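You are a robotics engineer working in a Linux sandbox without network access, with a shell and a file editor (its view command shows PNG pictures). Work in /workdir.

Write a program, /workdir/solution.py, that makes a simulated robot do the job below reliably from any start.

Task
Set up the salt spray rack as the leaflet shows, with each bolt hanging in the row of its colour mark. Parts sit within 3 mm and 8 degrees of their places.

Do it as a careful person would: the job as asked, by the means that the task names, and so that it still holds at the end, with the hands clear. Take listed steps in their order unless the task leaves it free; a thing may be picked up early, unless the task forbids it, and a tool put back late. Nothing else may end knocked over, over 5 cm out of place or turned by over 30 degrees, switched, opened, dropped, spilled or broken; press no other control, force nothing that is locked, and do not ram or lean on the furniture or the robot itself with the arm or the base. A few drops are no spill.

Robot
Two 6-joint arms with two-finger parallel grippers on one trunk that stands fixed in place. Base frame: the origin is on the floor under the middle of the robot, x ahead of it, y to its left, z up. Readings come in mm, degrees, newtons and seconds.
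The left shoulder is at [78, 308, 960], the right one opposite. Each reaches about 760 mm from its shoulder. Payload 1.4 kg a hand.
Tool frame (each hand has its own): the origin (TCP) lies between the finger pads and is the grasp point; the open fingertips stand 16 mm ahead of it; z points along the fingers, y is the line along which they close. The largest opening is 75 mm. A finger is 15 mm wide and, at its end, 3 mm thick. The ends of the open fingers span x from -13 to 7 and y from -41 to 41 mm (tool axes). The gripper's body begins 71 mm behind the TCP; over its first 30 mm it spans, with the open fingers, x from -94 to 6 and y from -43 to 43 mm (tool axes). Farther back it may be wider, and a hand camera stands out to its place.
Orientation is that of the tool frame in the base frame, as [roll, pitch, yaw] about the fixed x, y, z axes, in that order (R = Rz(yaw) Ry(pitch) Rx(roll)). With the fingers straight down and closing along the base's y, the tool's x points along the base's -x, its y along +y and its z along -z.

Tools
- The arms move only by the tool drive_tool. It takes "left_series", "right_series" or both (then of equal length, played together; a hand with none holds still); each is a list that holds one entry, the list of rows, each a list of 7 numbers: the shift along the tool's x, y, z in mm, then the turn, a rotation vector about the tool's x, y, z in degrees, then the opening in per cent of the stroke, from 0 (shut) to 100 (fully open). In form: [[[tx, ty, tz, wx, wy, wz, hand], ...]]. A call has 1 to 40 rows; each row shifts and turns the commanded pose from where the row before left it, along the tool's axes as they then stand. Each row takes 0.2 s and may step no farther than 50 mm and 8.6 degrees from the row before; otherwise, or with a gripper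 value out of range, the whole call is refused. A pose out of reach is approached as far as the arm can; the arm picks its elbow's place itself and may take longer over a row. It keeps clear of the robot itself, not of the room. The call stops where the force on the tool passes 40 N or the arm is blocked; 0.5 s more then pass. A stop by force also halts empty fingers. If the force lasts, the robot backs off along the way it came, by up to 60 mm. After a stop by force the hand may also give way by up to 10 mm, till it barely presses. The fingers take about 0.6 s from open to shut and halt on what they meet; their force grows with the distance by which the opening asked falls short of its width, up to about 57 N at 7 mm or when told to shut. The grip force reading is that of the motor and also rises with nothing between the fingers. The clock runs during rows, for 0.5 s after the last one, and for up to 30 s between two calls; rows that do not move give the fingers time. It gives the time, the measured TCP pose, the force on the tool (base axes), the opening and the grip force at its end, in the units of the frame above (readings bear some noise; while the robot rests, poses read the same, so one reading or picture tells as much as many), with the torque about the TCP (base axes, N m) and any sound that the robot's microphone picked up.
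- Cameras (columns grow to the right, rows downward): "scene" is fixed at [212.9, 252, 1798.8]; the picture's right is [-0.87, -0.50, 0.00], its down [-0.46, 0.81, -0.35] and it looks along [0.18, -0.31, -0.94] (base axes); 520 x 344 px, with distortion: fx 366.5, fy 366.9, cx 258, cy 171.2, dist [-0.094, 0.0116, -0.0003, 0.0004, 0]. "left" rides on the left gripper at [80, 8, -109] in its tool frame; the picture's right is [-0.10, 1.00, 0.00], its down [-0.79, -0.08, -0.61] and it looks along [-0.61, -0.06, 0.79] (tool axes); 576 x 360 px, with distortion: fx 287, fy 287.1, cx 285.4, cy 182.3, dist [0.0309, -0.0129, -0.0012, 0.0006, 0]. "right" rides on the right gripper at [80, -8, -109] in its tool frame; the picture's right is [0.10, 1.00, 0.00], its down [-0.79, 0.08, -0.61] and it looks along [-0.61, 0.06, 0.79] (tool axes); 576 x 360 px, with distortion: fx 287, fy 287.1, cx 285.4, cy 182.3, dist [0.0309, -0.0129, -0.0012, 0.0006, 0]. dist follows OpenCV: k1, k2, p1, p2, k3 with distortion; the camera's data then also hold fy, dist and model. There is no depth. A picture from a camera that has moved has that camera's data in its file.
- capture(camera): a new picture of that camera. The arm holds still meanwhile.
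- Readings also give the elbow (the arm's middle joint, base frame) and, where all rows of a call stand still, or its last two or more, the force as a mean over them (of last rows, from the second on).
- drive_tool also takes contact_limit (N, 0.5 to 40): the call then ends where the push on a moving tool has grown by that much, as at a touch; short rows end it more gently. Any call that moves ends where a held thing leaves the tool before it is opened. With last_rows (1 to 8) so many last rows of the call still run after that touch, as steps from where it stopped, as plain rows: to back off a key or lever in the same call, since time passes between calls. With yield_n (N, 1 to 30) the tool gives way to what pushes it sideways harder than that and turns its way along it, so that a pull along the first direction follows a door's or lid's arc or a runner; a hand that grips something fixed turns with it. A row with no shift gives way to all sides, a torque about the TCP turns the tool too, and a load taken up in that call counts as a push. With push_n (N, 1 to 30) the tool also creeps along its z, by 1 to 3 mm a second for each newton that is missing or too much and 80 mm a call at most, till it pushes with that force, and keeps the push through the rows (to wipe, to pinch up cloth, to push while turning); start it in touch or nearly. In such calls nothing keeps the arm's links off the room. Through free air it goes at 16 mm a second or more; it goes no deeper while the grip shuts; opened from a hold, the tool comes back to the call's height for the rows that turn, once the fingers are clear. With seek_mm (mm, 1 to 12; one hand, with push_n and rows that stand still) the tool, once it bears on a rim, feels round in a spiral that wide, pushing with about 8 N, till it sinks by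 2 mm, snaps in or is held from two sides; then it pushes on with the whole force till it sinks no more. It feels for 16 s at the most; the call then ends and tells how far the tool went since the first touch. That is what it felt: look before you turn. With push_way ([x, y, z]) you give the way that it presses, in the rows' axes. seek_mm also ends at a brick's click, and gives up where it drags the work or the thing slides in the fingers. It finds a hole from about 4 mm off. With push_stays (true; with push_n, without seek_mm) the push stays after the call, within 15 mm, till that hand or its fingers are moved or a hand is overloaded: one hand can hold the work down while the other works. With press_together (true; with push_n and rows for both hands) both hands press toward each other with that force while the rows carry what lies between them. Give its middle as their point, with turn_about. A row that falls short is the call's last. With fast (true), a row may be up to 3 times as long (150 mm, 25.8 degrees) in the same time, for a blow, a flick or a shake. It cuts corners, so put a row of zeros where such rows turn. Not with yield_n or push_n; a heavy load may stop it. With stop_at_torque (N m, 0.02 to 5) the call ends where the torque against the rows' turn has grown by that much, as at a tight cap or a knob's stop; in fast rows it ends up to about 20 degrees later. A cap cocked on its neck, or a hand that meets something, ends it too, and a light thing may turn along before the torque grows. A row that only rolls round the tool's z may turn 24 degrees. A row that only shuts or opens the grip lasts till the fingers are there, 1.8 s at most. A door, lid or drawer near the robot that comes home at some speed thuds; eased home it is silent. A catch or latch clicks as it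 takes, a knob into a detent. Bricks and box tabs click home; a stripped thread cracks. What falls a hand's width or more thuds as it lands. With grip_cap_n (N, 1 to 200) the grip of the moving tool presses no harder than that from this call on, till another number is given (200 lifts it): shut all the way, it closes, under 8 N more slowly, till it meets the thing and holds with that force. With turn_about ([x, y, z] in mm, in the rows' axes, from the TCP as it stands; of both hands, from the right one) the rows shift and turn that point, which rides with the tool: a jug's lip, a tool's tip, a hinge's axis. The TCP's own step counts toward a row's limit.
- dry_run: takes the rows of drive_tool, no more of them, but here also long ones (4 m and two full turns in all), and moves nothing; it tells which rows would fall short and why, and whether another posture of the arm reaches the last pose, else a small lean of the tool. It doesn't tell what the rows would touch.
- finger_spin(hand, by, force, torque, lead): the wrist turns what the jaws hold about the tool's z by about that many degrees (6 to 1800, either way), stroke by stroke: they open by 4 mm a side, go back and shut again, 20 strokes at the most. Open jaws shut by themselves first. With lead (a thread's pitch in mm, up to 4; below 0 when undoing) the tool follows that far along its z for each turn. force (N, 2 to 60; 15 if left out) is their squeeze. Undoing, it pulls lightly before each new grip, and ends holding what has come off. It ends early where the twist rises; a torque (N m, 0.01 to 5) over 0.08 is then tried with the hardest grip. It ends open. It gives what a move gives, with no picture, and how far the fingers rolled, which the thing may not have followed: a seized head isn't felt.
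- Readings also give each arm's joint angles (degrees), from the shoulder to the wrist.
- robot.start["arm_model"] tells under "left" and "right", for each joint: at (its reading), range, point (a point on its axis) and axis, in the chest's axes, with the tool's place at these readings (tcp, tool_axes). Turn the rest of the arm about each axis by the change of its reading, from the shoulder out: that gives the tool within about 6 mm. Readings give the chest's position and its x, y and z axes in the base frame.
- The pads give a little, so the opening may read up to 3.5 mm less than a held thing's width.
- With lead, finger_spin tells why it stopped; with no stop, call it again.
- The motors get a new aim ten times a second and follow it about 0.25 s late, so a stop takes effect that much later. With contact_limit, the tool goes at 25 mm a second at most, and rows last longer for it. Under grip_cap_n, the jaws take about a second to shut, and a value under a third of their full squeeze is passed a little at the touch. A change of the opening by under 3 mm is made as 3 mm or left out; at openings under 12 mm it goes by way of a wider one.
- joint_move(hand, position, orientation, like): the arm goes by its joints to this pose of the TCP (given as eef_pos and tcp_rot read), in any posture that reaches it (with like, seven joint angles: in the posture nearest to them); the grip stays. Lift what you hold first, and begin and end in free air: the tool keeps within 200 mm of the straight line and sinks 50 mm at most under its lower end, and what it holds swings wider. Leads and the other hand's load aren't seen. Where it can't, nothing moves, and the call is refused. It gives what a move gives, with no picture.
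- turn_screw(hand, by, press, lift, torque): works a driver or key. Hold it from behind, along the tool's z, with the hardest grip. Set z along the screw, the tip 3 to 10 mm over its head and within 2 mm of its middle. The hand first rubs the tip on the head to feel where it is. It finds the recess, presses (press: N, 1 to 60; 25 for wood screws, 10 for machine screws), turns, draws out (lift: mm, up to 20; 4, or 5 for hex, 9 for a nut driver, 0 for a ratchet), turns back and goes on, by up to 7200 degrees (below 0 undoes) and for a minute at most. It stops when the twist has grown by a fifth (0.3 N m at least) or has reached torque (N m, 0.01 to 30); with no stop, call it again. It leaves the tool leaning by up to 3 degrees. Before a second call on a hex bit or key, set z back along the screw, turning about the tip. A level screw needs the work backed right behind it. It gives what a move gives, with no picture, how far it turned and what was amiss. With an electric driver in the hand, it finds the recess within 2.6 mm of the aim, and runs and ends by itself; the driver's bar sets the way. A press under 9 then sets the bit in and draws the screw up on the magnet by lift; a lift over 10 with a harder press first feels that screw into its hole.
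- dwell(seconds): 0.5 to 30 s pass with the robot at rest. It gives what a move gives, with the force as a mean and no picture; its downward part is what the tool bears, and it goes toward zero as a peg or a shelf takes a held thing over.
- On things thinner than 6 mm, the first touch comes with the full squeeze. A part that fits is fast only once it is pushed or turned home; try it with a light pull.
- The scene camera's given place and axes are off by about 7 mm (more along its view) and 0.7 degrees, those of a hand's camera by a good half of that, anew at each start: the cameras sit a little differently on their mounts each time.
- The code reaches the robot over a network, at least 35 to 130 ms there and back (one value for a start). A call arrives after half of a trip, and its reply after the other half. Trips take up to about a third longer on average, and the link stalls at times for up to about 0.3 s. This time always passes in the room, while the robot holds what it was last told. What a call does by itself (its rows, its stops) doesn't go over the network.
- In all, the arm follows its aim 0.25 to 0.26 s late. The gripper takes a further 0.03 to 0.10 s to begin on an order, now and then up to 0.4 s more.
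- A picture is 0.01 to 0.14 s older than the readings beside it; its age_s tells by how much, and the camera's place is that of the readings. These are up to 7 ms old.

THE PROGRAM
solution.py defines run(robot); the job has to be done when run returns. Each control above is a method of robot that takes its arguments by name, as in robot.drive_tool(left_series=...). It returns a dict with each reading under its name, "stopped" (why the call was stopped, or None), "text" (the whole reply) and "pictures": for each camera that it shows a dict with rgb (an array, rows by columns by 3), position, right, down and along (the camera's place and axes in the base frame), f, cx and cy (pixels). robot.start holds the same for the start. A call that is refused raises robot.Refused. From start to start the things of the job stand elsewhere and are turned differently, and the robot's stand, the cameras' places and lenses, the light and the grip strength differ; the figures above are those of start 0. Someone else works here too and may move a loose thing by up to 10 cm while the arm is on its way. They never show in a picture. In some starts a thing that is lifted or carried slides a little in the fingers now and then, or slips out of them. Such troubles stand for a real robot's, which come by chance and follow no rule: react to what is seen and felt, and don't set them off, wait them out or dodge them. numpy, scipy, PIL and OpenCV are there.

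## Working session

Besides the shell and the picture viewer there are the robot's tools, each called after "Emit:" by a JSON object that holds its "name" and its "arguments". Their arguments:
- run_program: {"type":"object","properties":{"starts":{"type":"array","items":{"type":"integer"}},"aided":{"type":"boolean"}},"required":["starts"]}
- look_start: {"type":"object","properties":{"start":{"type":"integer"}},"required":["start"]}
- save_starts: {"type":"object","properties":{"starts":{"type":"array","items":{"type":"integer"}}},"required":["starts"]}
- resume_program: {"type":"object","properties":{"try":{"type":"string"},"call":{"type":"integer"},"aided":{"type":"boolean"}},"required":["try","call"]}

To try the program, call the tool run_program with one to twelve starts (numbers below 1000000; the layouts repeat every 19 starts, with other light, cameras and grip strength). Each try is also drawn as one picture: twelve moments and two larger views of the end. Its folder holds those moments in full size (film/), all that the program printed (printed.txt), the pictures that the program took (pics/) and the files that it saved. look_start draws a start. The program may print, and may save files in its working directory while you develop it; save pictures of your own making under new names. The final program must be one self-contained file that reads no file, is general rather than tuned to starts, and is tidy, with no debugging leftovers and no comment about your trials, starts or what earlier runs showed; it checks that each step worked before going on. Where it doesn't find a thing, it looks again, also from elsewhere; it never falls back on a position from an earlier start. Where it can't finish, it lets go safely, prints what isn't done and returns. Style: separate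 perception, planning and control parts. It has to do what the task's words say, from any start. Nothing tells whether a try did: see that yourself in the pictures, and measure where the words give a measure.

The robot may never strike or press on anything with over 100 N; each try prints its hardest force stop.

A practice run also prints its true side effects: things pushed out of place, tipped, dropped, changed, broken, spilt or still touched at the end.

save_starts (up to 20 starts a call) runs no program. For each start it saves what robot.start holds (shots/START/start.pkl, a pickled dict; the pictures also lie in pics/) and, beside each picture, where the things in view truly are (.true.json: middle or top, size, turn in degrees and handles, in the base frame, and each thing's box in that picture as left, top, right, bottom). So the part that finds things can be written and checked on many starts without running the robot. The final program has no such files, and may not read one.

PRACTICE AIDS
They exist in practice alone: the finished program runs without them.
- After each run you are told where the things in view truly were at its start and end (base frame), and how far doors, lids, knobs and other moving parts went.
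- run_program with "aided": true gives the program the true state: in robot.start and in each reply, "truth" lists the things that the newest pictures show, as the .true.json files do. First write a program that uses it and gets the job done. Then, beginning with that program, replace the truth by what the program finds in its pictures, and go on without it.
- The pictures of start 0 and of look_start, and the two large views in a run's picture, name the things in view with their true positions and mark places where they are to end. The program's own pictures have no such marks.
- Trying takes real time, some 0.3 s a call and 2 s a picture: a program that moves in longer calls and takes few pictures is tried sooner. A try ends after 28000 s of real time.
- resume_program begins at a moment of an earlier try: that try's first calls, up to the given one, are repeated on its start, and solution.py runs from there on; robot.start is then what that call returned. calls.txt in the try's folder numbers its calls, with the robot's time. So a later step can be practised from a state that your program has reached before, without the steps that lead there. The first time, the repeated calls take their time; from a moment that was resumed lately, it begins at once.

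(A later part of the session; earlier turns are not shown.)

View /workdir/v/a.png

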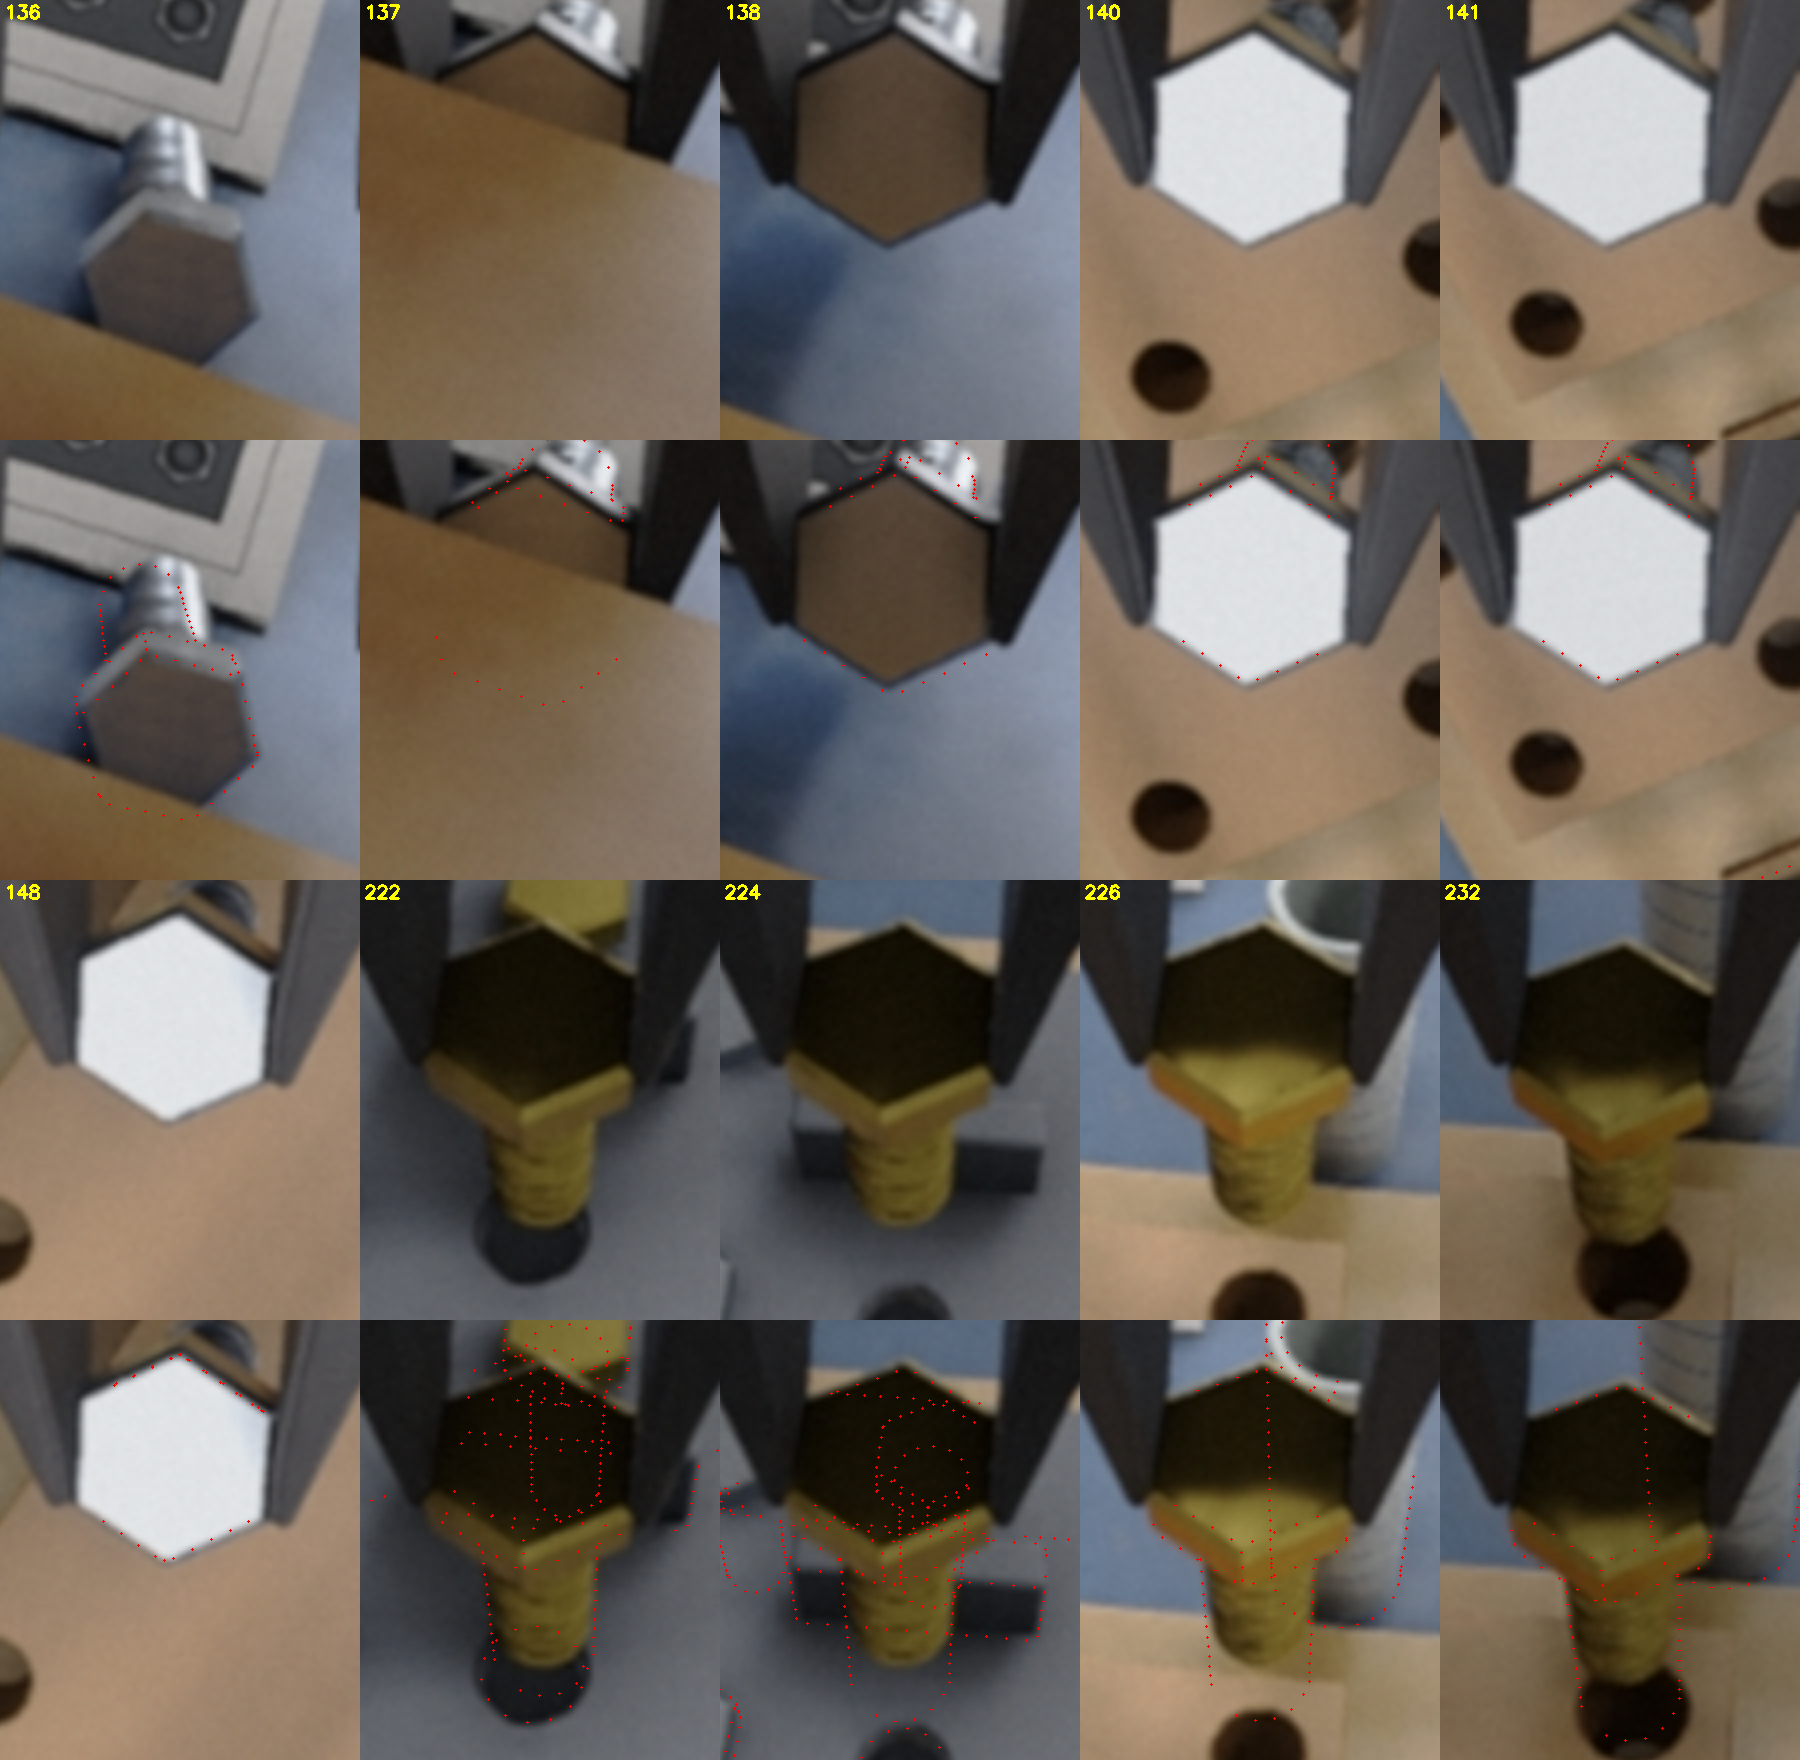

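```bash
cd /workdir; ls; wc -l src/*.py; cat dev/build.sh dev/final.sh; cat src/h_worker.py
```

```text
__pycache__
dev
old
pics
runs
shots
solution.py
src
start0
v
   245 src/a_geometry.py
   140 src/b_hand.py
   184 src/b_models.py
   182 src/c_vision.py
   217 src/d_world.py
   278 src/e_detect.py
   166 src/e_scene.py
    76 src/f_plan.py
   229 src/f_task.py
   123 src/g_arm.py
   298 src/h_worker.py
   202 src/i_job.py
  2340 total
#!/bin/bash
cd /workdir; cat src/*.py dev/debug.py "$@" > solution.py; python -m py_compile solution.py
#!/bin/bash
# builds the program without the debugging lines
cd /workdir; cat src/*.py | grep -v '# DEBUG' > solution.py; python -m py_compile solution.py; python -m pyflakes solution.py 2>/dev/null; wc -l solution.py


# ======================================================================================
# Control: one hand at work
# ======================================================================================

RESTING = information((1, 1, .25), (1, 1, 2))
SETTLED = information(.45, .7)
STEADY = information(.12, .2)


class Worker:
    """An arm with its camera: looks, takes and sets down.

    held: the part in the hand, posed in the tool frame; origin: the site from which it was taken;
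    width: the opening at which it was gripped; traced: how well it last showed in that pose;
    astride: whether the fingers have gone down to a part and not drawn back from it yet."""

    def __init__(self, robot, name, world):
        self.robot, self.world = robot, world
        self.arm = Arm(robot, name)
        self.tracker = self.arm.tracker
        self.camera = HandCamera(self.tracker)
        self.held = self.origin = None
        self.width = self.traced = 0.
        self.astride = False
        self.rng = np.random.default_rng(1)

    def picture(self):
        reply = self.robot.capture(camera=self.arm.name)
        self.truth = reply.get('truth')  # DEBUG
        return reply['pictures'][self.arm.name]

    def carried(self):
        """The held part as a body in the room, in a list."""
        return [Part(self.held.kind, self.arm.pose @ self.held.pose, self.held.finish)] if self.held else []

    def calibrate(self):
        shots = []
        for opening in (FULL_OPENING, 40, 0):
            self.arm.grip(opening)
            shots.append((self.picture(), self.arm.opening))
        self.camera.calibrate(shots, self.arm.reading)

    def look(self):
        """A view with its true pose; view.placed tells whether landmarks were seen in it."""
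        before = self.arm.pose  # DEBUG
        landmarks = self.world.landmarks()
        view, view.placed = self.camera.locate(self.picture(), self.arm.opening, landmarks,
                                               self.world.others(*landmarks) + self.carried())
        self.world.platform.pose = self.tracker.ends()[0]
        note('look', self, view, round(view.fit.share, 2), round(view.fit.visible), before.twist_to(self.arm.pose))  # DEBUG
        return view

    def go(self, joints, opening=None):
        """Travels to joint readings by a clear route."""
        if self.arm.kinematics.slack(joints) < 0:
            raise Trouble('a place is out of reach')
        opening = self.arm.order if opening is None else opening
        widest = max(self.arm.opening, opening)
        load = self.held.pose(self.held.kind.skin[::4]) if self.held else None
        relief = self.world.relief()
        route = plan_route(relief, self.tracker, self.arm.joints, joints, widest, load)
        if route is None and self.arm.pose.p[2] < CEILING + 30:
            self.arm.slide([self.arm.pose.shifted(40 * UP)])
            route = plan_route(relief, self.tracker, self.arm.joints, joints, widest, load)
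        if route is None:
            raise Trouble('there is no clear route')
        self.arm.travel(route, opening)

    def arrive(self, pose, opening):
        """Travels to a pose and gives a view from there; goes on and looks again while that shows the hand off it."""
        self.go(self.tracker.readings(pose), opening)
        view = self.look()
        for _ in range(2):
            print('    arrive', self.arm.pose.twist_to(pose))  # DEBUG
            if norm(self.arm.pose.p - pose.p) > 6:
                self.arm.slide([pose], 6)
                view = self.look()
            else: break  # DEBUG
        return view

    def park(self):
        """Takes the hand up and out to its side, clear of the work and of the other arm, facing the rack."""
        joints = self.arm.kinematics.inverse(Pose(tool_turn(-35 * self.arm.side), (250, 470 * self.arm.side, 1010)))
        if abs(self.arm.joints - joints).max() > 5:
            self.go(joints)

    def survey(self, targets, limit, near=330.):
        """Views of the targets from several sides."""
        views = []
        for joints in plan_views(self.world, self.tracker, self.camera.sample, targets, limit, self.rng, near):
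            try:
                self.go(joints, 0)
            except Trouble:
                continue
            views.append(self.look())
        return [view for view in views if view.placed]

    def has_dropped(self):
        return self.arm.opening < self.width - 5.5

    def inspect(self, views, belief, rests_at=None):
        """Finds how the held part sits in the fingers, and tells whether it has slid.

        rests_at is the height of the part's middle where something is felt to bear it."""
        if self.has_dropped():
            raise Trouble(f'the {self.held.kind.name} has slipped out')
        self.held.pose = rolled(self.held, self.arm.opening)
        if rests_at is not None:
            part = self.carried()[0]
            self.held.pose = self.arm.pose.inv() @ part.pose.shifted(np.clip(.7 * (rests_at - part.middle[2]), -2, 2) * UP)
        self.held.pose, self.traced, slid = fit_held(self.held, views, self.camera.mount, belief,
                                                     self.world.fixtures + self.world.others(), self.traced)
        check_held(self)  # DEBUG
        return slid

    def inspect_aloft(self):
        """Lifts the held part and finds its pose anew, from two heights at which different things lie behind it."""
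        views = []
        for _ in range(2):
            self.arm.slide([self.arm.pose.shifted(28 * UP)], 8)
            views.append(self.look())
        self.traced = 1.
        print('    aloft')  # DEBUG
        self.inspect(views, SETTLED)

    def pick(self, hop):
        """Takes a part and lifts it clear."""
        world, arm, part = self.world, self.arm, hop.part
        relief, planned = world.relief(part), part.pose @ hop.take
        opening = roomy_opening(relief, planned, hop.opening, arm.side)
        view = self.arrive(planned.shifted(-STAND_OFF * planned.axis), opening)
        if not world.refit(part, [view]) and not part.studied:
            world.lose(part)
            raise Trouble(f'the {part.kind.name} is not where it was')
        if (norm(planned.twist_to(part.pose @ hop.take).reshape(2, 3)) > (5, 10)).any():
            raise Trouble(f'the {part.kind.name} has moved')
        self.astride = True
        try:
            self.grasp(part.pose @ hop.take, hop.width, part.kind.force)
        except Trouble:
            world.lose(part)
            arm.grip(opening)
            raise
        world.parts.remove(part)
        self.held = Part(part.kind, squeezed(part.kind, arm.pose.inv() @ part.pose, hop.hold, arm.opening), part.finish)
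        self.width, self.traced = arm.opening, 0.
        self.origin = Site(FLOOR, part.pose, max(way_out(relief, part) - 16, 0))
        self.inspect([self.look()], RESTING, part.middle[2])
        arm.reach(arm.pose.shifted((self.origin.depth + 18) * UP), 8, 6)

    def grasp(self, tool, width, force):
        """Comes along the open fingers to the tool's pose and shuts them on something that wide."""
        arm, lead = self.arm, np.zeros(3)
        arm.slide([tool.shifted(-22 * tool.axis)], 6)
        for attempt in range(6):
            arm.slide([tool.shifted(lead - 14 * tool.axis), tool.shifted(lead)], 4, free=False)
            miss = tool.p - arm.pose.p
            print('    at grip', miss @ tool.R, turn_of(tool.R.T @ arm.pose.R))  # DEBUG
            if (abs(miss @ tool.R) < vec(2.4, 2.4, 2) + .4 * attempt).all():
                arm.grip(0, force)
                print('    gripped', arm.opening, arm.reply[arm.name + '_finger_force'])  # DEBUG
                if width - 6 < arm.opening < width + 4:
                    return
                break
            lead += np.clip(.7 * miss, -4, 4)
        raise Trouble('the fingers missed the part')

    def let_go(self, part):
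        """Opens the fingers and leaves the held part to the world, as this body."""
        arm = self.arm
        opening = (self.width if self.has_dropped() else arm.opening) + RELEASE_PLAY + 2
        arm.grip(roomy_opening(self.world.relief(), arm.pose, opening, arm.side))
        self.held = None
        self.world.parts.append(part)

    def withdraw(self):
        """Draws the open fingers back along themselves, or upward where the arm can't do that."""
        if self.astride:
            self.astride = False
            back = self.arm.pose.shifted(-STAND_OFF * self.arm.pose.axis)
            self.arm.slide([back if self.arm.reaches(back) else self.arm.pose.shifted(STAND_OFF * UP)], 8)

    def put(self, site):
        """Sets the held part down at a site, lets go and draws back.
        Where it has slid on the way or does not go in, it is lifted, looked at and brought again."""
        self.inspect([self.look()], SETTLED)
        for again in range(4):
            seat, view = self.hover(site)
            slid = not again and self.inspect([view], STEADY)
            if not slid and self.insert(seat, site, again):
                return self.release(site)
            self.inspect_aloft()
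        self.world.hints.append(seat(self.held.kind.middle))
        raise Trouble(f'the {self.held.kind.name} does not go into its place')

    def hover(self, site):
        """Brings the held part to just above a site; gives the seat's pose as it shows from there, and that view."""
        world, arm = self.world, self.arm
        cost, spin = plan_put(world.relief(), self.tracker, self.held, arm.opening, site)
        if cost >= CROWDED:
            raise Trouble(f'the hand does not fit where the {self.held.kind.name} is to go')
        above = (site.pose @ spin).shifted((site.depth + 24) * UP) @ self.held.pose.inv()
        self.go(self.tracker.readings(above))
        arm.slide([above.shifted(-14 * UP)], 4)
        view, carrier = self.look(), Body(site.carrier.shape, site.carrier.pose)
        if site.depth and site.carrier is not FLOOR:
            shows = world.refit(carrier, [view], (1, 1, .3), (.05, .05, .3), self.carried(), sight=25)
            if shows is False and site.carrier in world.parts:
                world.lose(site.carrier)
                raise Trouble(f'the {site.carrier.kind.name} is not where it was')
        return carrier.pose @ site.local @ spin, view

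    def height_over(self, seat):
        """How far the held part still has to sink to a seat."""
        skin = self.held.kind.skin
        return ((self.arm.pose @ self.held.pose)(skin) - seat(skin))[:, 2].mean()

    def lower(self, aim, seat, start, floor):
        """Lowers the held part over its aim, from a height over the seat toward the floor, a little at a time.
        Gives the height at which it came to rest."""
        heights, height = [start + 9, max(start - 8, floor - 1)], np.inf
        for _ in range(12):
            self.arm.slide([aim.shifted(rise * UP) @ self.held.pose.inv() for rise in heights], 3.5, free=False)
            before, height = height, self.height_over(seat)
            print('    lower', round(heights[-1], 1), seat.twist_to(self.arm.pose @ self.held.pose), self.arm.reply[self.arm.name + '_wrist_force'])  # DEBUG
            if height < floor + 1.5 or before - height < 1.2 and (height - heights[-1] > 10 or height < floor + 4):
                break
            heights = [min(max(height - 13, floor - 1), heights[-1] - 4)]
        return height

    def insert(self, seat, site, again):
        """Brings the held part down to a seat, or as far as the fingers have room, and tells whether it got there.

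        Where it meets the rim of its hole or its pin, it is checked for a slide, lifted, aimed anew and lowered again,
        in circles that are the wider the more often it has been brought again."""
        floor = release_height(self.world.relief(), seat @ self.held.pose.inv(), self.arm.opening, self.arm.side)
        lead, grip = np.zeros(6), self.held.pose
        print('    hover', round(floor, 1), seat.twist_to(self.arm.pose @ self.held.pose))  # DEBUG
        for attempt in range(4 + again if site.depth else 1):
            radius = np.clip(.4 * (attempt - 2 + again), 0, 2.5) * (attempt > 0)
            trial = np.append(circle(radius, 0, 1, phase=137 * (attempt + 5 * again)), np.zeros(3))
            height = self.lower(seat.moved(lead + trial), seat, site.depth, floor)
            if height < floor + max(4, site.depth / 5) + (attempt + again > 2) * site.slide / 2 + 3 * (not site.depth):
                return True
            if 1.5 < abs(height - site.depth) < 13:
                self.inspect([self.look()], RESTING, seat(self.held.kind.middle)[2] + site.depth)
            else:
                self.inspect([self.look()], STEADY)
            if norm(grip.twist_to(self.held.pose)[3:]) > 8:
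                break
            error = seat.twist_to(self.arm.pose @ self.held.pose) - trial
            print('      seen', attempt, error + trial)  # DEBUG
            lead -= np.clip(error * vec(.6, .6, 0, .3, .3, .5), -3, 3)
        return False

    def release(self, site):
        """Lets go, draws back along the fingers and checks that the part stands at the site,
        from several sides unless the first view shows it plainly."""
        world, part = self.world, Part(self.held.kind, site.lands or site.pose, self.held.finish)
        self.let_go(part)
        self.withdraw()
        doubt = (1.5, 1.5, 1) if site.depth else (4, 4, 1), (1.5, 1.5, 6)
        view = self.look()
        plain = view.sees(part.pose.p) and world.refit(part, [view], *doubt, least=.45)
        if not plain and not world.refit(part, [view] + self.survey(part.crown, 3, 200), *doubt):
            world.lose(part)
            raise Trouble(f'the {part.kind.name} does not show where it was set down')
        print('    placed', site.error(part))  # DEBUG
        if part.kind is POST and site.carrier is world.base and (site.error(part) < (2, 3)).all():
            part.pose, part.snug = site.pose, True

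    def recover(self):
        """After trouble: sets down what the hand still holds, or notes where it has left the hand, and draws back."""
        world, arm, tried = self.world, self.arm, []
        while self.held:
            arm.wait()
            part, relief, foot = self.carried()[0], world.relief(), arm.kinematics.foot
            options = drop_places(world, relief, part, foot)
            if len(tried) < 2:
                options += [(5, self.origin)] + stations(world, relief, part, foot)
            options = [(price + plan_put(relief, self.tracker, self.held, arm.opening, site)[0], site)
                       for price, site in options if all(norm(site.pose.p - other.pose.p) > 1 for other in tried)]
            cost, site = min(options, key=lambda option: option[0], default=(CROWDED, None))
            if self.has_dropped() or cost >= CROWDED or len(tried) > 4:
                print('    abandon', self.has_dropped(), cost, len(tried), part.middle)  # DEBUG
                part.pose = part.pose.shifted(-max(relief.gap(part.pose(part.kind.skin)).min(), 0) * UP)
                self.let_go(part)
                world.lose(part)
                break
            tried.append(site)
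            try:
                arm.reach(arm.pose.shifted(way_out(relief, part) * UP), 8, 6)
                self.put(site)
            except Trouble as trouble:
                print(f'While setting the {part.kind.name} aside: {trouble}')
        self.withdraw()
```

```bash
cd /workdir; cat src/d_world.py; cat src/i_job.py
```

```text
# ======================================================================================
# Perception: where the fixtures and the hands are
# ======================================================================================

class Trouble(Exception):
    """Something that keeps a step from being done as planned."""


def find_board(view):
    """The board's pose from the scene picture: bare wood with grey plates, on the blue table."""
    cell = 6.
    xs, ys = np.meshgrid(np.arange(-100, 1100, cell), np.arange(-900, 900, cell), indexing='ij')
    pixels = view.project(np.dstack([xs, ys, np.full_like(xs, BOARD_Z)]))
    colour = view.lookup(view.rgb, pixels).astype(np.float32)
    seen = view.lookup(view.free, pixels)
    warmth = (colour[..., 0] - colour[..., 2]) / (colour[..., 0] + colour[..., 2] + 60)
    warmth = (np.clip(warmth - np.median(warmth[seen]), -.15, .15) * seen).astype(np.float32)
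    us, vs = np.meshgrid(np.arange(-45, 46) * cell, np.arange(-85, 86) * cell, indexing='ij')
    best = (-1, None)
    for yaw in np.arange(-30, 31, 2.):
        x, y, _ = np.moveaxis(np.dstack([us, vs, 0 * us]) @ rot([0, 0, yaw]), -1, 0)
        pattern = np.where((abs(x) < 130) & (abs(y) < 400), 1., -1. * ((abs(x) < 190) & (abs(y) < 450)))
        pattern[(abs(x) < 60) & (abs(y) < 140) | (abs(x - DECK_SEAT[0]) < 56) & (abs(y - DECK_SEAT[1]) < 87)] = -.5
        _, score, _, (j, i) = cv2.minMaxLoc(cv2.matchTemplate(warmth, pattern.astype(np.float32), cv2.TM_CCORR_NORMED))
        if score > best[0]:
            best = (score, Pose(rot([0, 0, yaw]), (xs[i + 45, 0], ys[0, j + 85], 0)))
    return best[1] if best[0] > .35 else None


class HandTracker:
    """Learns from pictures how a hand's true pose differs from what its motors read (a Kalman filter).

    State: joint offsets, joint play, a drifting rest, sag of three joints, tool offset, foot offset."""

    DRIFT = vec(.07, .1, .1, .12, .1, .12)
    PLAY = .15
    SPREAD = np.concatenate([[.8, .8, 1.2, 2., 2.5, 2.5], [PLAY] * 6, DRIFT, [1., 1., 1.5],
                             [4, 4, 4, .8, .8, .8], [16, 16, 4, .3, .3, 1.2]])

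    def __init__(self, kinematics):
        self.kinematics = kinematics
        self.state = np.zeros(len(self.SPREAD))
        self.covariance = np.diag(self.SPREAD ** 2)
        self.joints, self.lean = None, np.zeros(6)

    def follow(self, joints, lean):
        """Takes a new reading; lean tells to which side each joint was last driven."""
        if self.joints is not None:
            keep = np.ones(len(self.state))
            keep[12:18] = np.exp(-norm(joints - self.joints) / 25)
            self.state *= keep
            self.covariance = self.covariance * np.outer(keep, keep) + np.diag((1 - keep ** 2) * self.SPREAD ** 2)
        self.joints, self.lean = joints, lean

    def _levers(self, joints):
        tool, elbow, wrist = self.kinematics.links(joints)
        hand, foot = tool(vec(-HAND_ASIDE, 0, -100)), self.kinematics.foot
        reach = [norm((point - foot)[..., :2]) for point in (hand, elbow, wrist)]
        levers = np.zeros(np.shape(joints))
        levers[..., 1:4] = np.stack([reach[0] - 400, reach[0] - reach[1] - 250, reach[0] - reach[2]], -1) / 300
        return levers

    def _bend(self, joints):
        return (self.state[:6] + self.state[6:12] * self.lean + self.state[12:18]
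                + np.pad(self.state[18:21], (1, 2)) * self._levers(joints))

    def ends(self):
        """The offsets of the arm's foot and of its tool."""
        return Pose().moved(self.state[27:], self.kinematics.foot), Pose().moved(self.state[21:27])

    def pose(self, joints=None):
        """The true pose of the tool at these readings (the present ones if left out)."""
        joints = self.joints if joints is None else joints
        foot, tool = self.ends()
        return foot @ self.kinematics.forward(joints + self._bend(joints)) @ tool

    def readings(self, pose):
        """The joint readings at which the tool truly has this pose (or these poses)."""
        foot, tool = self.ends()
        joints = self.kinematics.inverse(foot.inv() @ pose @ tool.inv())
        return joints - self._bend(joints - self._bend(joints))

    def _sensitivity(self):
        jacobian, pose = self.kinematics.jacobian(self.joints), self.pose()
        foot = np.eye(6)
        foot[:3, 3:] = -np.radians(skew(pose.p - self.kinematics.foot))
        return np.hstack([jacobian, jacobian * self.lean, jacobian, (jacobian * self._levers(self.joints))[:, 1:4],
                          np.kron(np.eye(2), pose.R), foot])

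    def spread(self):
        """Covariance of the present pose, as a twist."""
        sensitivity = self._sensitivity()
        return sensitivity @ self.covariance @ sensitivity.T + np.diag([.02] * 3 + [.001] * 3)

    def learn(self, fit):
        """Takes in a pose that was fitted to a picture; a surprising one makes the filter less sure of itself."""
        surprise = self.pose().twist_to(fit.pose)
        if surprise @ np.linalg.solve(self.spread(), surprise) > 60:
            self.covariance = self.covariance + np.diag(self.SPREAD ** 2) / 25
        spread = self.spread()
        gain = self.covariance @ self._sensitivity().T @ np.linalg.inv(spread)
        after = np.linalg.inv(np.linalg.inv(spread) + fit.information / 3)
        for _ in range(2):
            self.state = self.state + gain @ self.pose().twist_to(fit.pose)
        self.covariance = self.covariance - gain @ (spread - after) @ gain.T


class HandCamera:
    """The camera on a hand: finds its mount from the fingers, and its pose from the fixtures."""

    def __init__(self, tracker):
        self.tracker, self.mount, self.sample = tracker, None, None

    def calibrate(self, shots, reading):
        """shots are (picture, opening) pairs taken with the tool's pose read as reading."""
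        views = [View(picture) for picture, _ in shots]
        nominal = Pose((reading.inv() @ views[0].pose).R, (80, 8 * self.tracker.kinematics.side, -109))
        hands = [hand_shape(opening) for _, opening in shots]
        belief = information(4, .4)
        self.mount = fit_carrier([(view, hand.points, hand.tangents) for view, hand in zip(views, hands)], Pose(),
                                 nominal, belief, scatter(nominal, np.linalg.inv(belief), 16), (4, 3, 2, 2)).pose
        self.sample = views[-1]
        self.sample.free &= ~self.sample.cover([Body(hands[-1], Pose())], 3)

    def locate(self, picture, opening, landmarks, screens):
        """The view with its true pose and without the hand's pixels, and whether the landmarks bear that pose out."""
        view = View(picture)
        view.pose = self.mount
        view.free &= ~view.cover([Body(hand_shape(opening), Pose())], 3)
        prior, spread = self.tracker.pose(), self.tracker.spread()
        doubt = np.sqrt(np.trace(spread[:3, :3])) + 5 * np.sqrt(np.trace(spread[3:, 3:]))
        best = None
        for widen, count in ((1, 1), (9, 40)) if doubt < 6 else ((1, 40), (2, 160)):
            starts = scatter(prior, widen * spread, count)
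            for reaches in ((6, 4, 3), (2, 2)):
                view.pose = starts[0] @ self.mount
                fit = fit_carrier([(view, *visible_edges(view, landmarks, screens))], self.mount, prior,
                                  np.linalg.inv(widen * spread), starts, reaches)
                starts = [fit.pose]
            if best is None or fit.matched > 1.08 * best.matched + 10:
                best = fit
            if best.share > .55:
                break
        view.fit = best  # DEBUG
        placed = best.share > .35 and best.matched > 20
        if placed:
            self.tracker.learn(best)
        view.pose = self.tracker.pose() @ self.mount
        return view, placed


PAD_GIVE = .8


def squeezed(kind, pose, hold, opening):
    """A part's pose in the tool frame after the fingers have shut on it: drawn to their middle,
    and turned toward its hold as far as their opening tells."""
    turns = rot(np.linspace(1, 0, 9)[:, None] * turn_of(align(pose.R @ hold.R[:, 1], vec(0, 1, 0)))) @ pose.R
    point = hold(vec(0, 0, 9))
    poses = Pose(turns, pose(point) * [1, 0, 1] - turns @ point)
    x, y, z = np.moveaxis(poses(kind.skin), -1, 0)
    pinched = np.where((z < FINGER_TIP + 1) & (x < 7) & (x > finger_back(z) - 1), y, 0)
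    return poses[(abs(np.ptp(pinched, axis=1) - opening - PAD_GIVE) + np.linspace(0, 1, 9)).argmin()]


def rolled(part, opening):
    """A held part's pose; a hexagon that leaves the fingers at this opening has rolled onto its flats."""
    if part.kind.period != 60 or abs(opening + PAD_GIVE - 24) > 1.5:
        return part.pose
    spin = np.degrees(np.arctan2(part.pose.R[1, 0], part.pose.R[1, 1]))
    return part.pose @ Pose(rot(-((spin + 30) % 60 - 30) * UP))


def fit_held(held, views, mount, belief, screens, before):
    """A held part's pose in the tool frame, the share of its edges that is traced there, and whether it has slid.

    The camera rides with the part, so all views are taken as seen from the last one's place.
    belief is the information matrix of its pose so far, before the share traced so far (1 if that pose is in doubt).
    A slide counts where it shows plainly, the more so the larger it is, or where the old pose no longer fits as it did."""
    def fitted(start, hold, prior=None):
        return fit_body(held.shape, start, views, hold, screens, prior=prior, offset=offset)

    def evidence(fit):
        return (fit.traced - .4) * fit.visible

    def is_plain(fit):
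        return fit.traced * min(fit.visible / kept.visible, 1) > .4 + min(norm(grip.twist_to(fit.pose)[3:]), 15) / 100

    for view in views:
        view.pose = views[-1].pose
    tool = view.pose @ mount.inv()
    part = tool @ held.pose
    grip = Pose(part.R, tool(vec(0, 0, 9)))
    offset = grip.inv() @ part
    kept = fitted(grip, belief)
    if kept.visible < 18 * len(views):
        return held.pose, before, False
    near, far = information((3, .6, 3), (1, 8, 2), tool.R), information((4, 1, 4), (8, 20, 8), tool.R)
    faded = kept.traced < before - .07
    fits = [fitted(grip.shifted(shift * grip.axis), near) for shift in (0, *held.kind.echoes)]
    if faded or kept.traced < .55:
        fits += [fitted(start, near, grip) for start in scatter(grip, np.linalg.inv(near), 12)[1:]]
        fits += [fitted(grip.shifted(-drop * UP), near) for drop in (3, 5.5, 8, 11)]
    if kept.traced < .35:
        fits += [fitted(start, far, grip) for start in scatter(grip, np.linalg.inv(far), 20)]
    if kept.traced < .35 or before == 1:
        fits += [fitted(grip.moved(np.append(np.zeros(3), way * swing * tool.R[:, 1])), far, grip)
                 for swing in range(16, 97, 8) for way in (-1, 1)]
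    moved = max(filter(is_plain, fits), key=evidence, default=kept)
    pixels = [view.project((fit.pose @ offset)(held.kind.skin)) for fit in (kept, moved)]
    slid = (evidence(moved) > evidence(kept) + (.06 if faded else .15) * kept.visible
            and norm(pixels[1] - pixels[0]).mean() > 1.2)
    print('    inspect', 'SLID' * int(slid), round(kept.traced, 2), round(moved.traced, 2), round(kept.visible), round(moved.visible), round(norm(pixels[1] - pixels[0]).mean(), 1), held.pose.twist_to(tool.inv() @ kept.pose @ offset), held.pose.twist_to(tool.inv() @ moved.pose @ offset))  # DEBUG
    fit = moved if slid else kept
    return tool.inv() @ fit.pose @ offset if fit.traced > .3 else held.pose, fit.traced, slid


# ======================================================================================
# The job
# ======================================================================================

class Step:
    """One part of the rack: its kind and finish, and where it belongs in the base's frame."""

    def __init__(self, name, kind, place, depth, slide=0., finish=None, rests_on=None):
        self.name, self.kind, self.place, self.depth, self.slide = name, kind, place, depth, slide
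        self.finish, self.rests_on = finish, rests_on
        self.tries = self.failures = 0
        self.passed = False

    def suits(self, part):
        return part.kind is self.kind and part.finish == self.finish

    def nominal(self, world):
        return Site(world.base, Pose(None, self.place), self.depth, self.slide)

    def part(self, world):
        """The part that sits in this step's place, if any. The first tries have to meet narrower limits."""
        limits = (3, 6.2) if self.passed or self.tries > 4 else (2.7, 4)
        return next((part for part in world.parts
                     if self.suits(part) and (self.nominal(world).error(part) < limits).all()), None)

    def site(self, world):
        """The place, tied to the part that carries it."""
        site, carrier = self.nominal(world), self.rests_on and self.rests_on.part(world)
        if carrier is None:
            return site
        seat = self.rests_on.nominal(world).pose
        spins = carrier.pose @ carrier.kind.alike
        carrier.pose = spins[norm(turn_of(spins.R @ seat.R.T)).argmin()]
        return Site(carrier, seat.inv() @ site.pose, self.depth, self.slide)


def leaflet_steps(rows):
    """The steps in the leaflet's order; rows tells the row that is marked for each finish."""
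    deck = Step('the deck', DECK, (0, DECK_Y, DECK_Z), 10)
    tube = Step('the collector tube', TUBE, (*SOCKET, BASE_Z - 11), 11)
    return [*(Step('a nut', NUT, (x, y, BASE_Z), 20, 6) for x, y in PINS),
            *(Step('a post', POST, (x, y, BASE_Z - 10), 10) for x, y in POST_HOLES), deck,
            *(Step(f'a {finish} bolt', BOLT, (x, DECK_Y + rows[finish], DECK_Z - 42.3), 50, 8, finish, deck)
              for finish in FINISHES for x in (34, -34)),
            tube, Step('the funnel', FUNNEL, (*SOCKET, 830.5), 11, rests_on=tube)]


class Job:
    """Finds the things, and brings them to their places one after the other."""

    TRIES = 14

    def __init__(self, robot, board):
        self.world = World(board)
        self.workers = [Worker(robot, name, self.world) for name in ('left', 'right')]
        self.steps = []
        self.rng = np.random.default_rng(2)

    def take_turn(self, worker):
        """Gives the work place to one arm."""
        for other in self.workers:
            if other is not worker:
                other.park()
        return worker

    def survey(self, worker, area, limit, near=330.):
        """Views of an area (x0, x1, y0, y1 in the board's frame)."""
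        targets = self.world.board(grid(*area, 0, 30).reshape(-1, 3))
        targets[:, 2] = np.clip(15 - self.world.relief().gap(targets), 775, 850)
        return self.take_turn(worker).survey(targets, limit, near)

    def berths(self):
        """Parts, posed in all the holes and seats in which one may have come to sit."""
        seats = [(kind, (*hole, BOARD_Z)) for kind in (BOLT, POST) for hole in BLOCK_HOLES]
        seats += [(POST, (*seat, BOARD_Z + 2)) for seat in POST_SEATS]
        seats += [(DECK, DECK_SEAT), (TUBE, (*TUBE_SEAT, BOARD_Z)), (FUNNEL, (*FUNNEL_SEAT, BOARD_Z))]
        return ([Part(step.kind, step.site(self.world).pose) for step in self.steps]
                + [Part(kind, self.world.board @ Pose(None, place)) for kind, place in seats])

    def digest(self, views, hints):
        """Checks the known parts against the views and looks for the missing ones; keeps so many new hints."""
        world = self.world
        roofed = any(step.kind is DECK and step.part(world) for step in self.steps)
        world.audit(views, [part for part in world.parts if not (roofed and part.kind is POST)])
        doubts = world.discover(views, self.berths(), thorough=bool(self.steps))
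        world.hints = world.hints + doubts[:hints] if world.missing() else []

    def look_around(self):
        left, right = self.workers
        for worker in self.workers:
            worker.park()
            worker.calibrate()
        views, rows = [], None
        for _ in range(3):
            views += self.survey(left, (-100, 160, -100, 380), 4) + self.survey(right, (-190, 190, -520, -40), 8)
            self.digest(views, 2)
            rows = self.world.read_marks(views)
            if rows and self.world.leaflet:
                break
        if not rows:
            raise Trouble('the colour marks do not show')
        self.steps = leaflet_steps(rows)

    def search(self):
        """Looks closely at the first hint or, if there is none, all over the table."""
        left, right = self.workers
        if self.world.hints:
            x, y, _ = self.world.board.inv()(self.world.hints.pop(0))
            self.digest(self.survey(left if y > 60 else right, (x - 105, x + 105, y - 105, y + 105), 5, 260), 0)
        else:
            self.digest(self.survey(left, (-220, 200, -40, 560), 6) + self.survey(right, (-220, 200, -580, 40), 10), 2)

    def plan(self, step, parts, loose):
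        """The next carry for a step: of a loose part that is in its place, else of one of these parts,
        else, if none can be gripped, of a loose neighbour."""
        def whim(count):
            return self.rng.uniform(0, min(4 * step.failures, 12), count)

        trackers, site = [worker.tracker for worker in self.workers], step.site(self.world)
        blockers = [part for part in loose if site.is_blocked(step.kind, part)]
        strays = [part for part in blockers if part not in parts or len(blockers) > 1]
        parts = [part for part in parts if part in blockers] or parts
        neighbours = [other for other in loose if other.kind is not DECK
                      and any(0 < norm(other.middle - part.middle) < 90 for part in parts)]
        for choice, goal in ((strays, None), (parts, site), (neighbours, None)):
            hops = [hop for hop in (plan_hop(self.world, trackers, part, goal, whim) for part in choice) if hop]
            if hops:
                return min(hops, key=lambda hop: hop.cost)
        raise Trouble(f'there is no way to grip {step.name}')

    def work_on(self, step):
        """One search or one carry toward getting a step done."""
        world = self.world
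        placed = [other.part(world) for other in self.steps]
        loose = [part for part in world.parts if part not in placed]
        parts = [part for part in loose if step.suits(part)]
        if world.hints or not parts or any(step.nominal(world).is_blocked(step.kind, part) for part in world.lost):
            return self.search()
        hop = self.plan(step, parts, loose)
        worker = self.take_turn(next(worker for worker in self.workers if worker.tracker is hop.tracker))
        try:
            worker.pick(hop)
            worker.put(hop.site)
        except Trouble as trouble:
            self.note_failure(step, trouble)
        worker.recover()

    def note_failure(self, step, trouble):
        print(f'Trouble with {step.name}: {trouble}')
        step.failures += 1

    def undone(self):
        for step in self.steps:
            step.passed = step.part(self.world) is not None
        return [step for step in self.steps if not step.passed]

    def build(self):
        """Works on the first step that is not done, till all are."""
        while self.undone():
            step = self.undone()[0]
            step.tries += 1
            if step.tries > self.TRIES:
                raise Trouble(f'too many tries for {step.name}')
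            print('STEP', step.name, step.place, 'try', step.tries)  # DEBUG
            if step.failures > 6: raise Trouble('debug cap')  # DEBUG
            try:
                self.work_on(step)
            except Trouble as trouble:
                self.note_failure(step, trouble)

    def run(self):
        try:
            self.look_around()
            for _ in range(3):
                self.build()
                self.digest(self.survey(self.workers[1], (-60, 60, -130, 130), 4, 240), 0)
                if not self.undone():
                    break
        except Trouble as trouble:
            print('Giving up:', trouble)
        for worker in self.workers:
            try:
                worker.park()
            except Trouble as trouble:
                print(f'The {worker.arm.name} hand is not parked: {trouble}')
        for step in self.undone():
            print('Not done:', step.name)
        print('The rack is set up.' if self.steps and not self.undone() else 'The rack is not finished.')


def run(robot):
    """Finds the board, in the scene's picture or else in the hands' pictures, and does the job."""
    remember_truth(robot)  # DEBUG
    board = None
    for camera in ('scene', 'scene', 'right', 'left'):
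        board = board or find_board(View(robot.capture(camera=camera)['pictures'][camera]))
    if board is None:
        print('The rack is not begun: its board does not show.')
    else:
        Job(robot, board).run()
```

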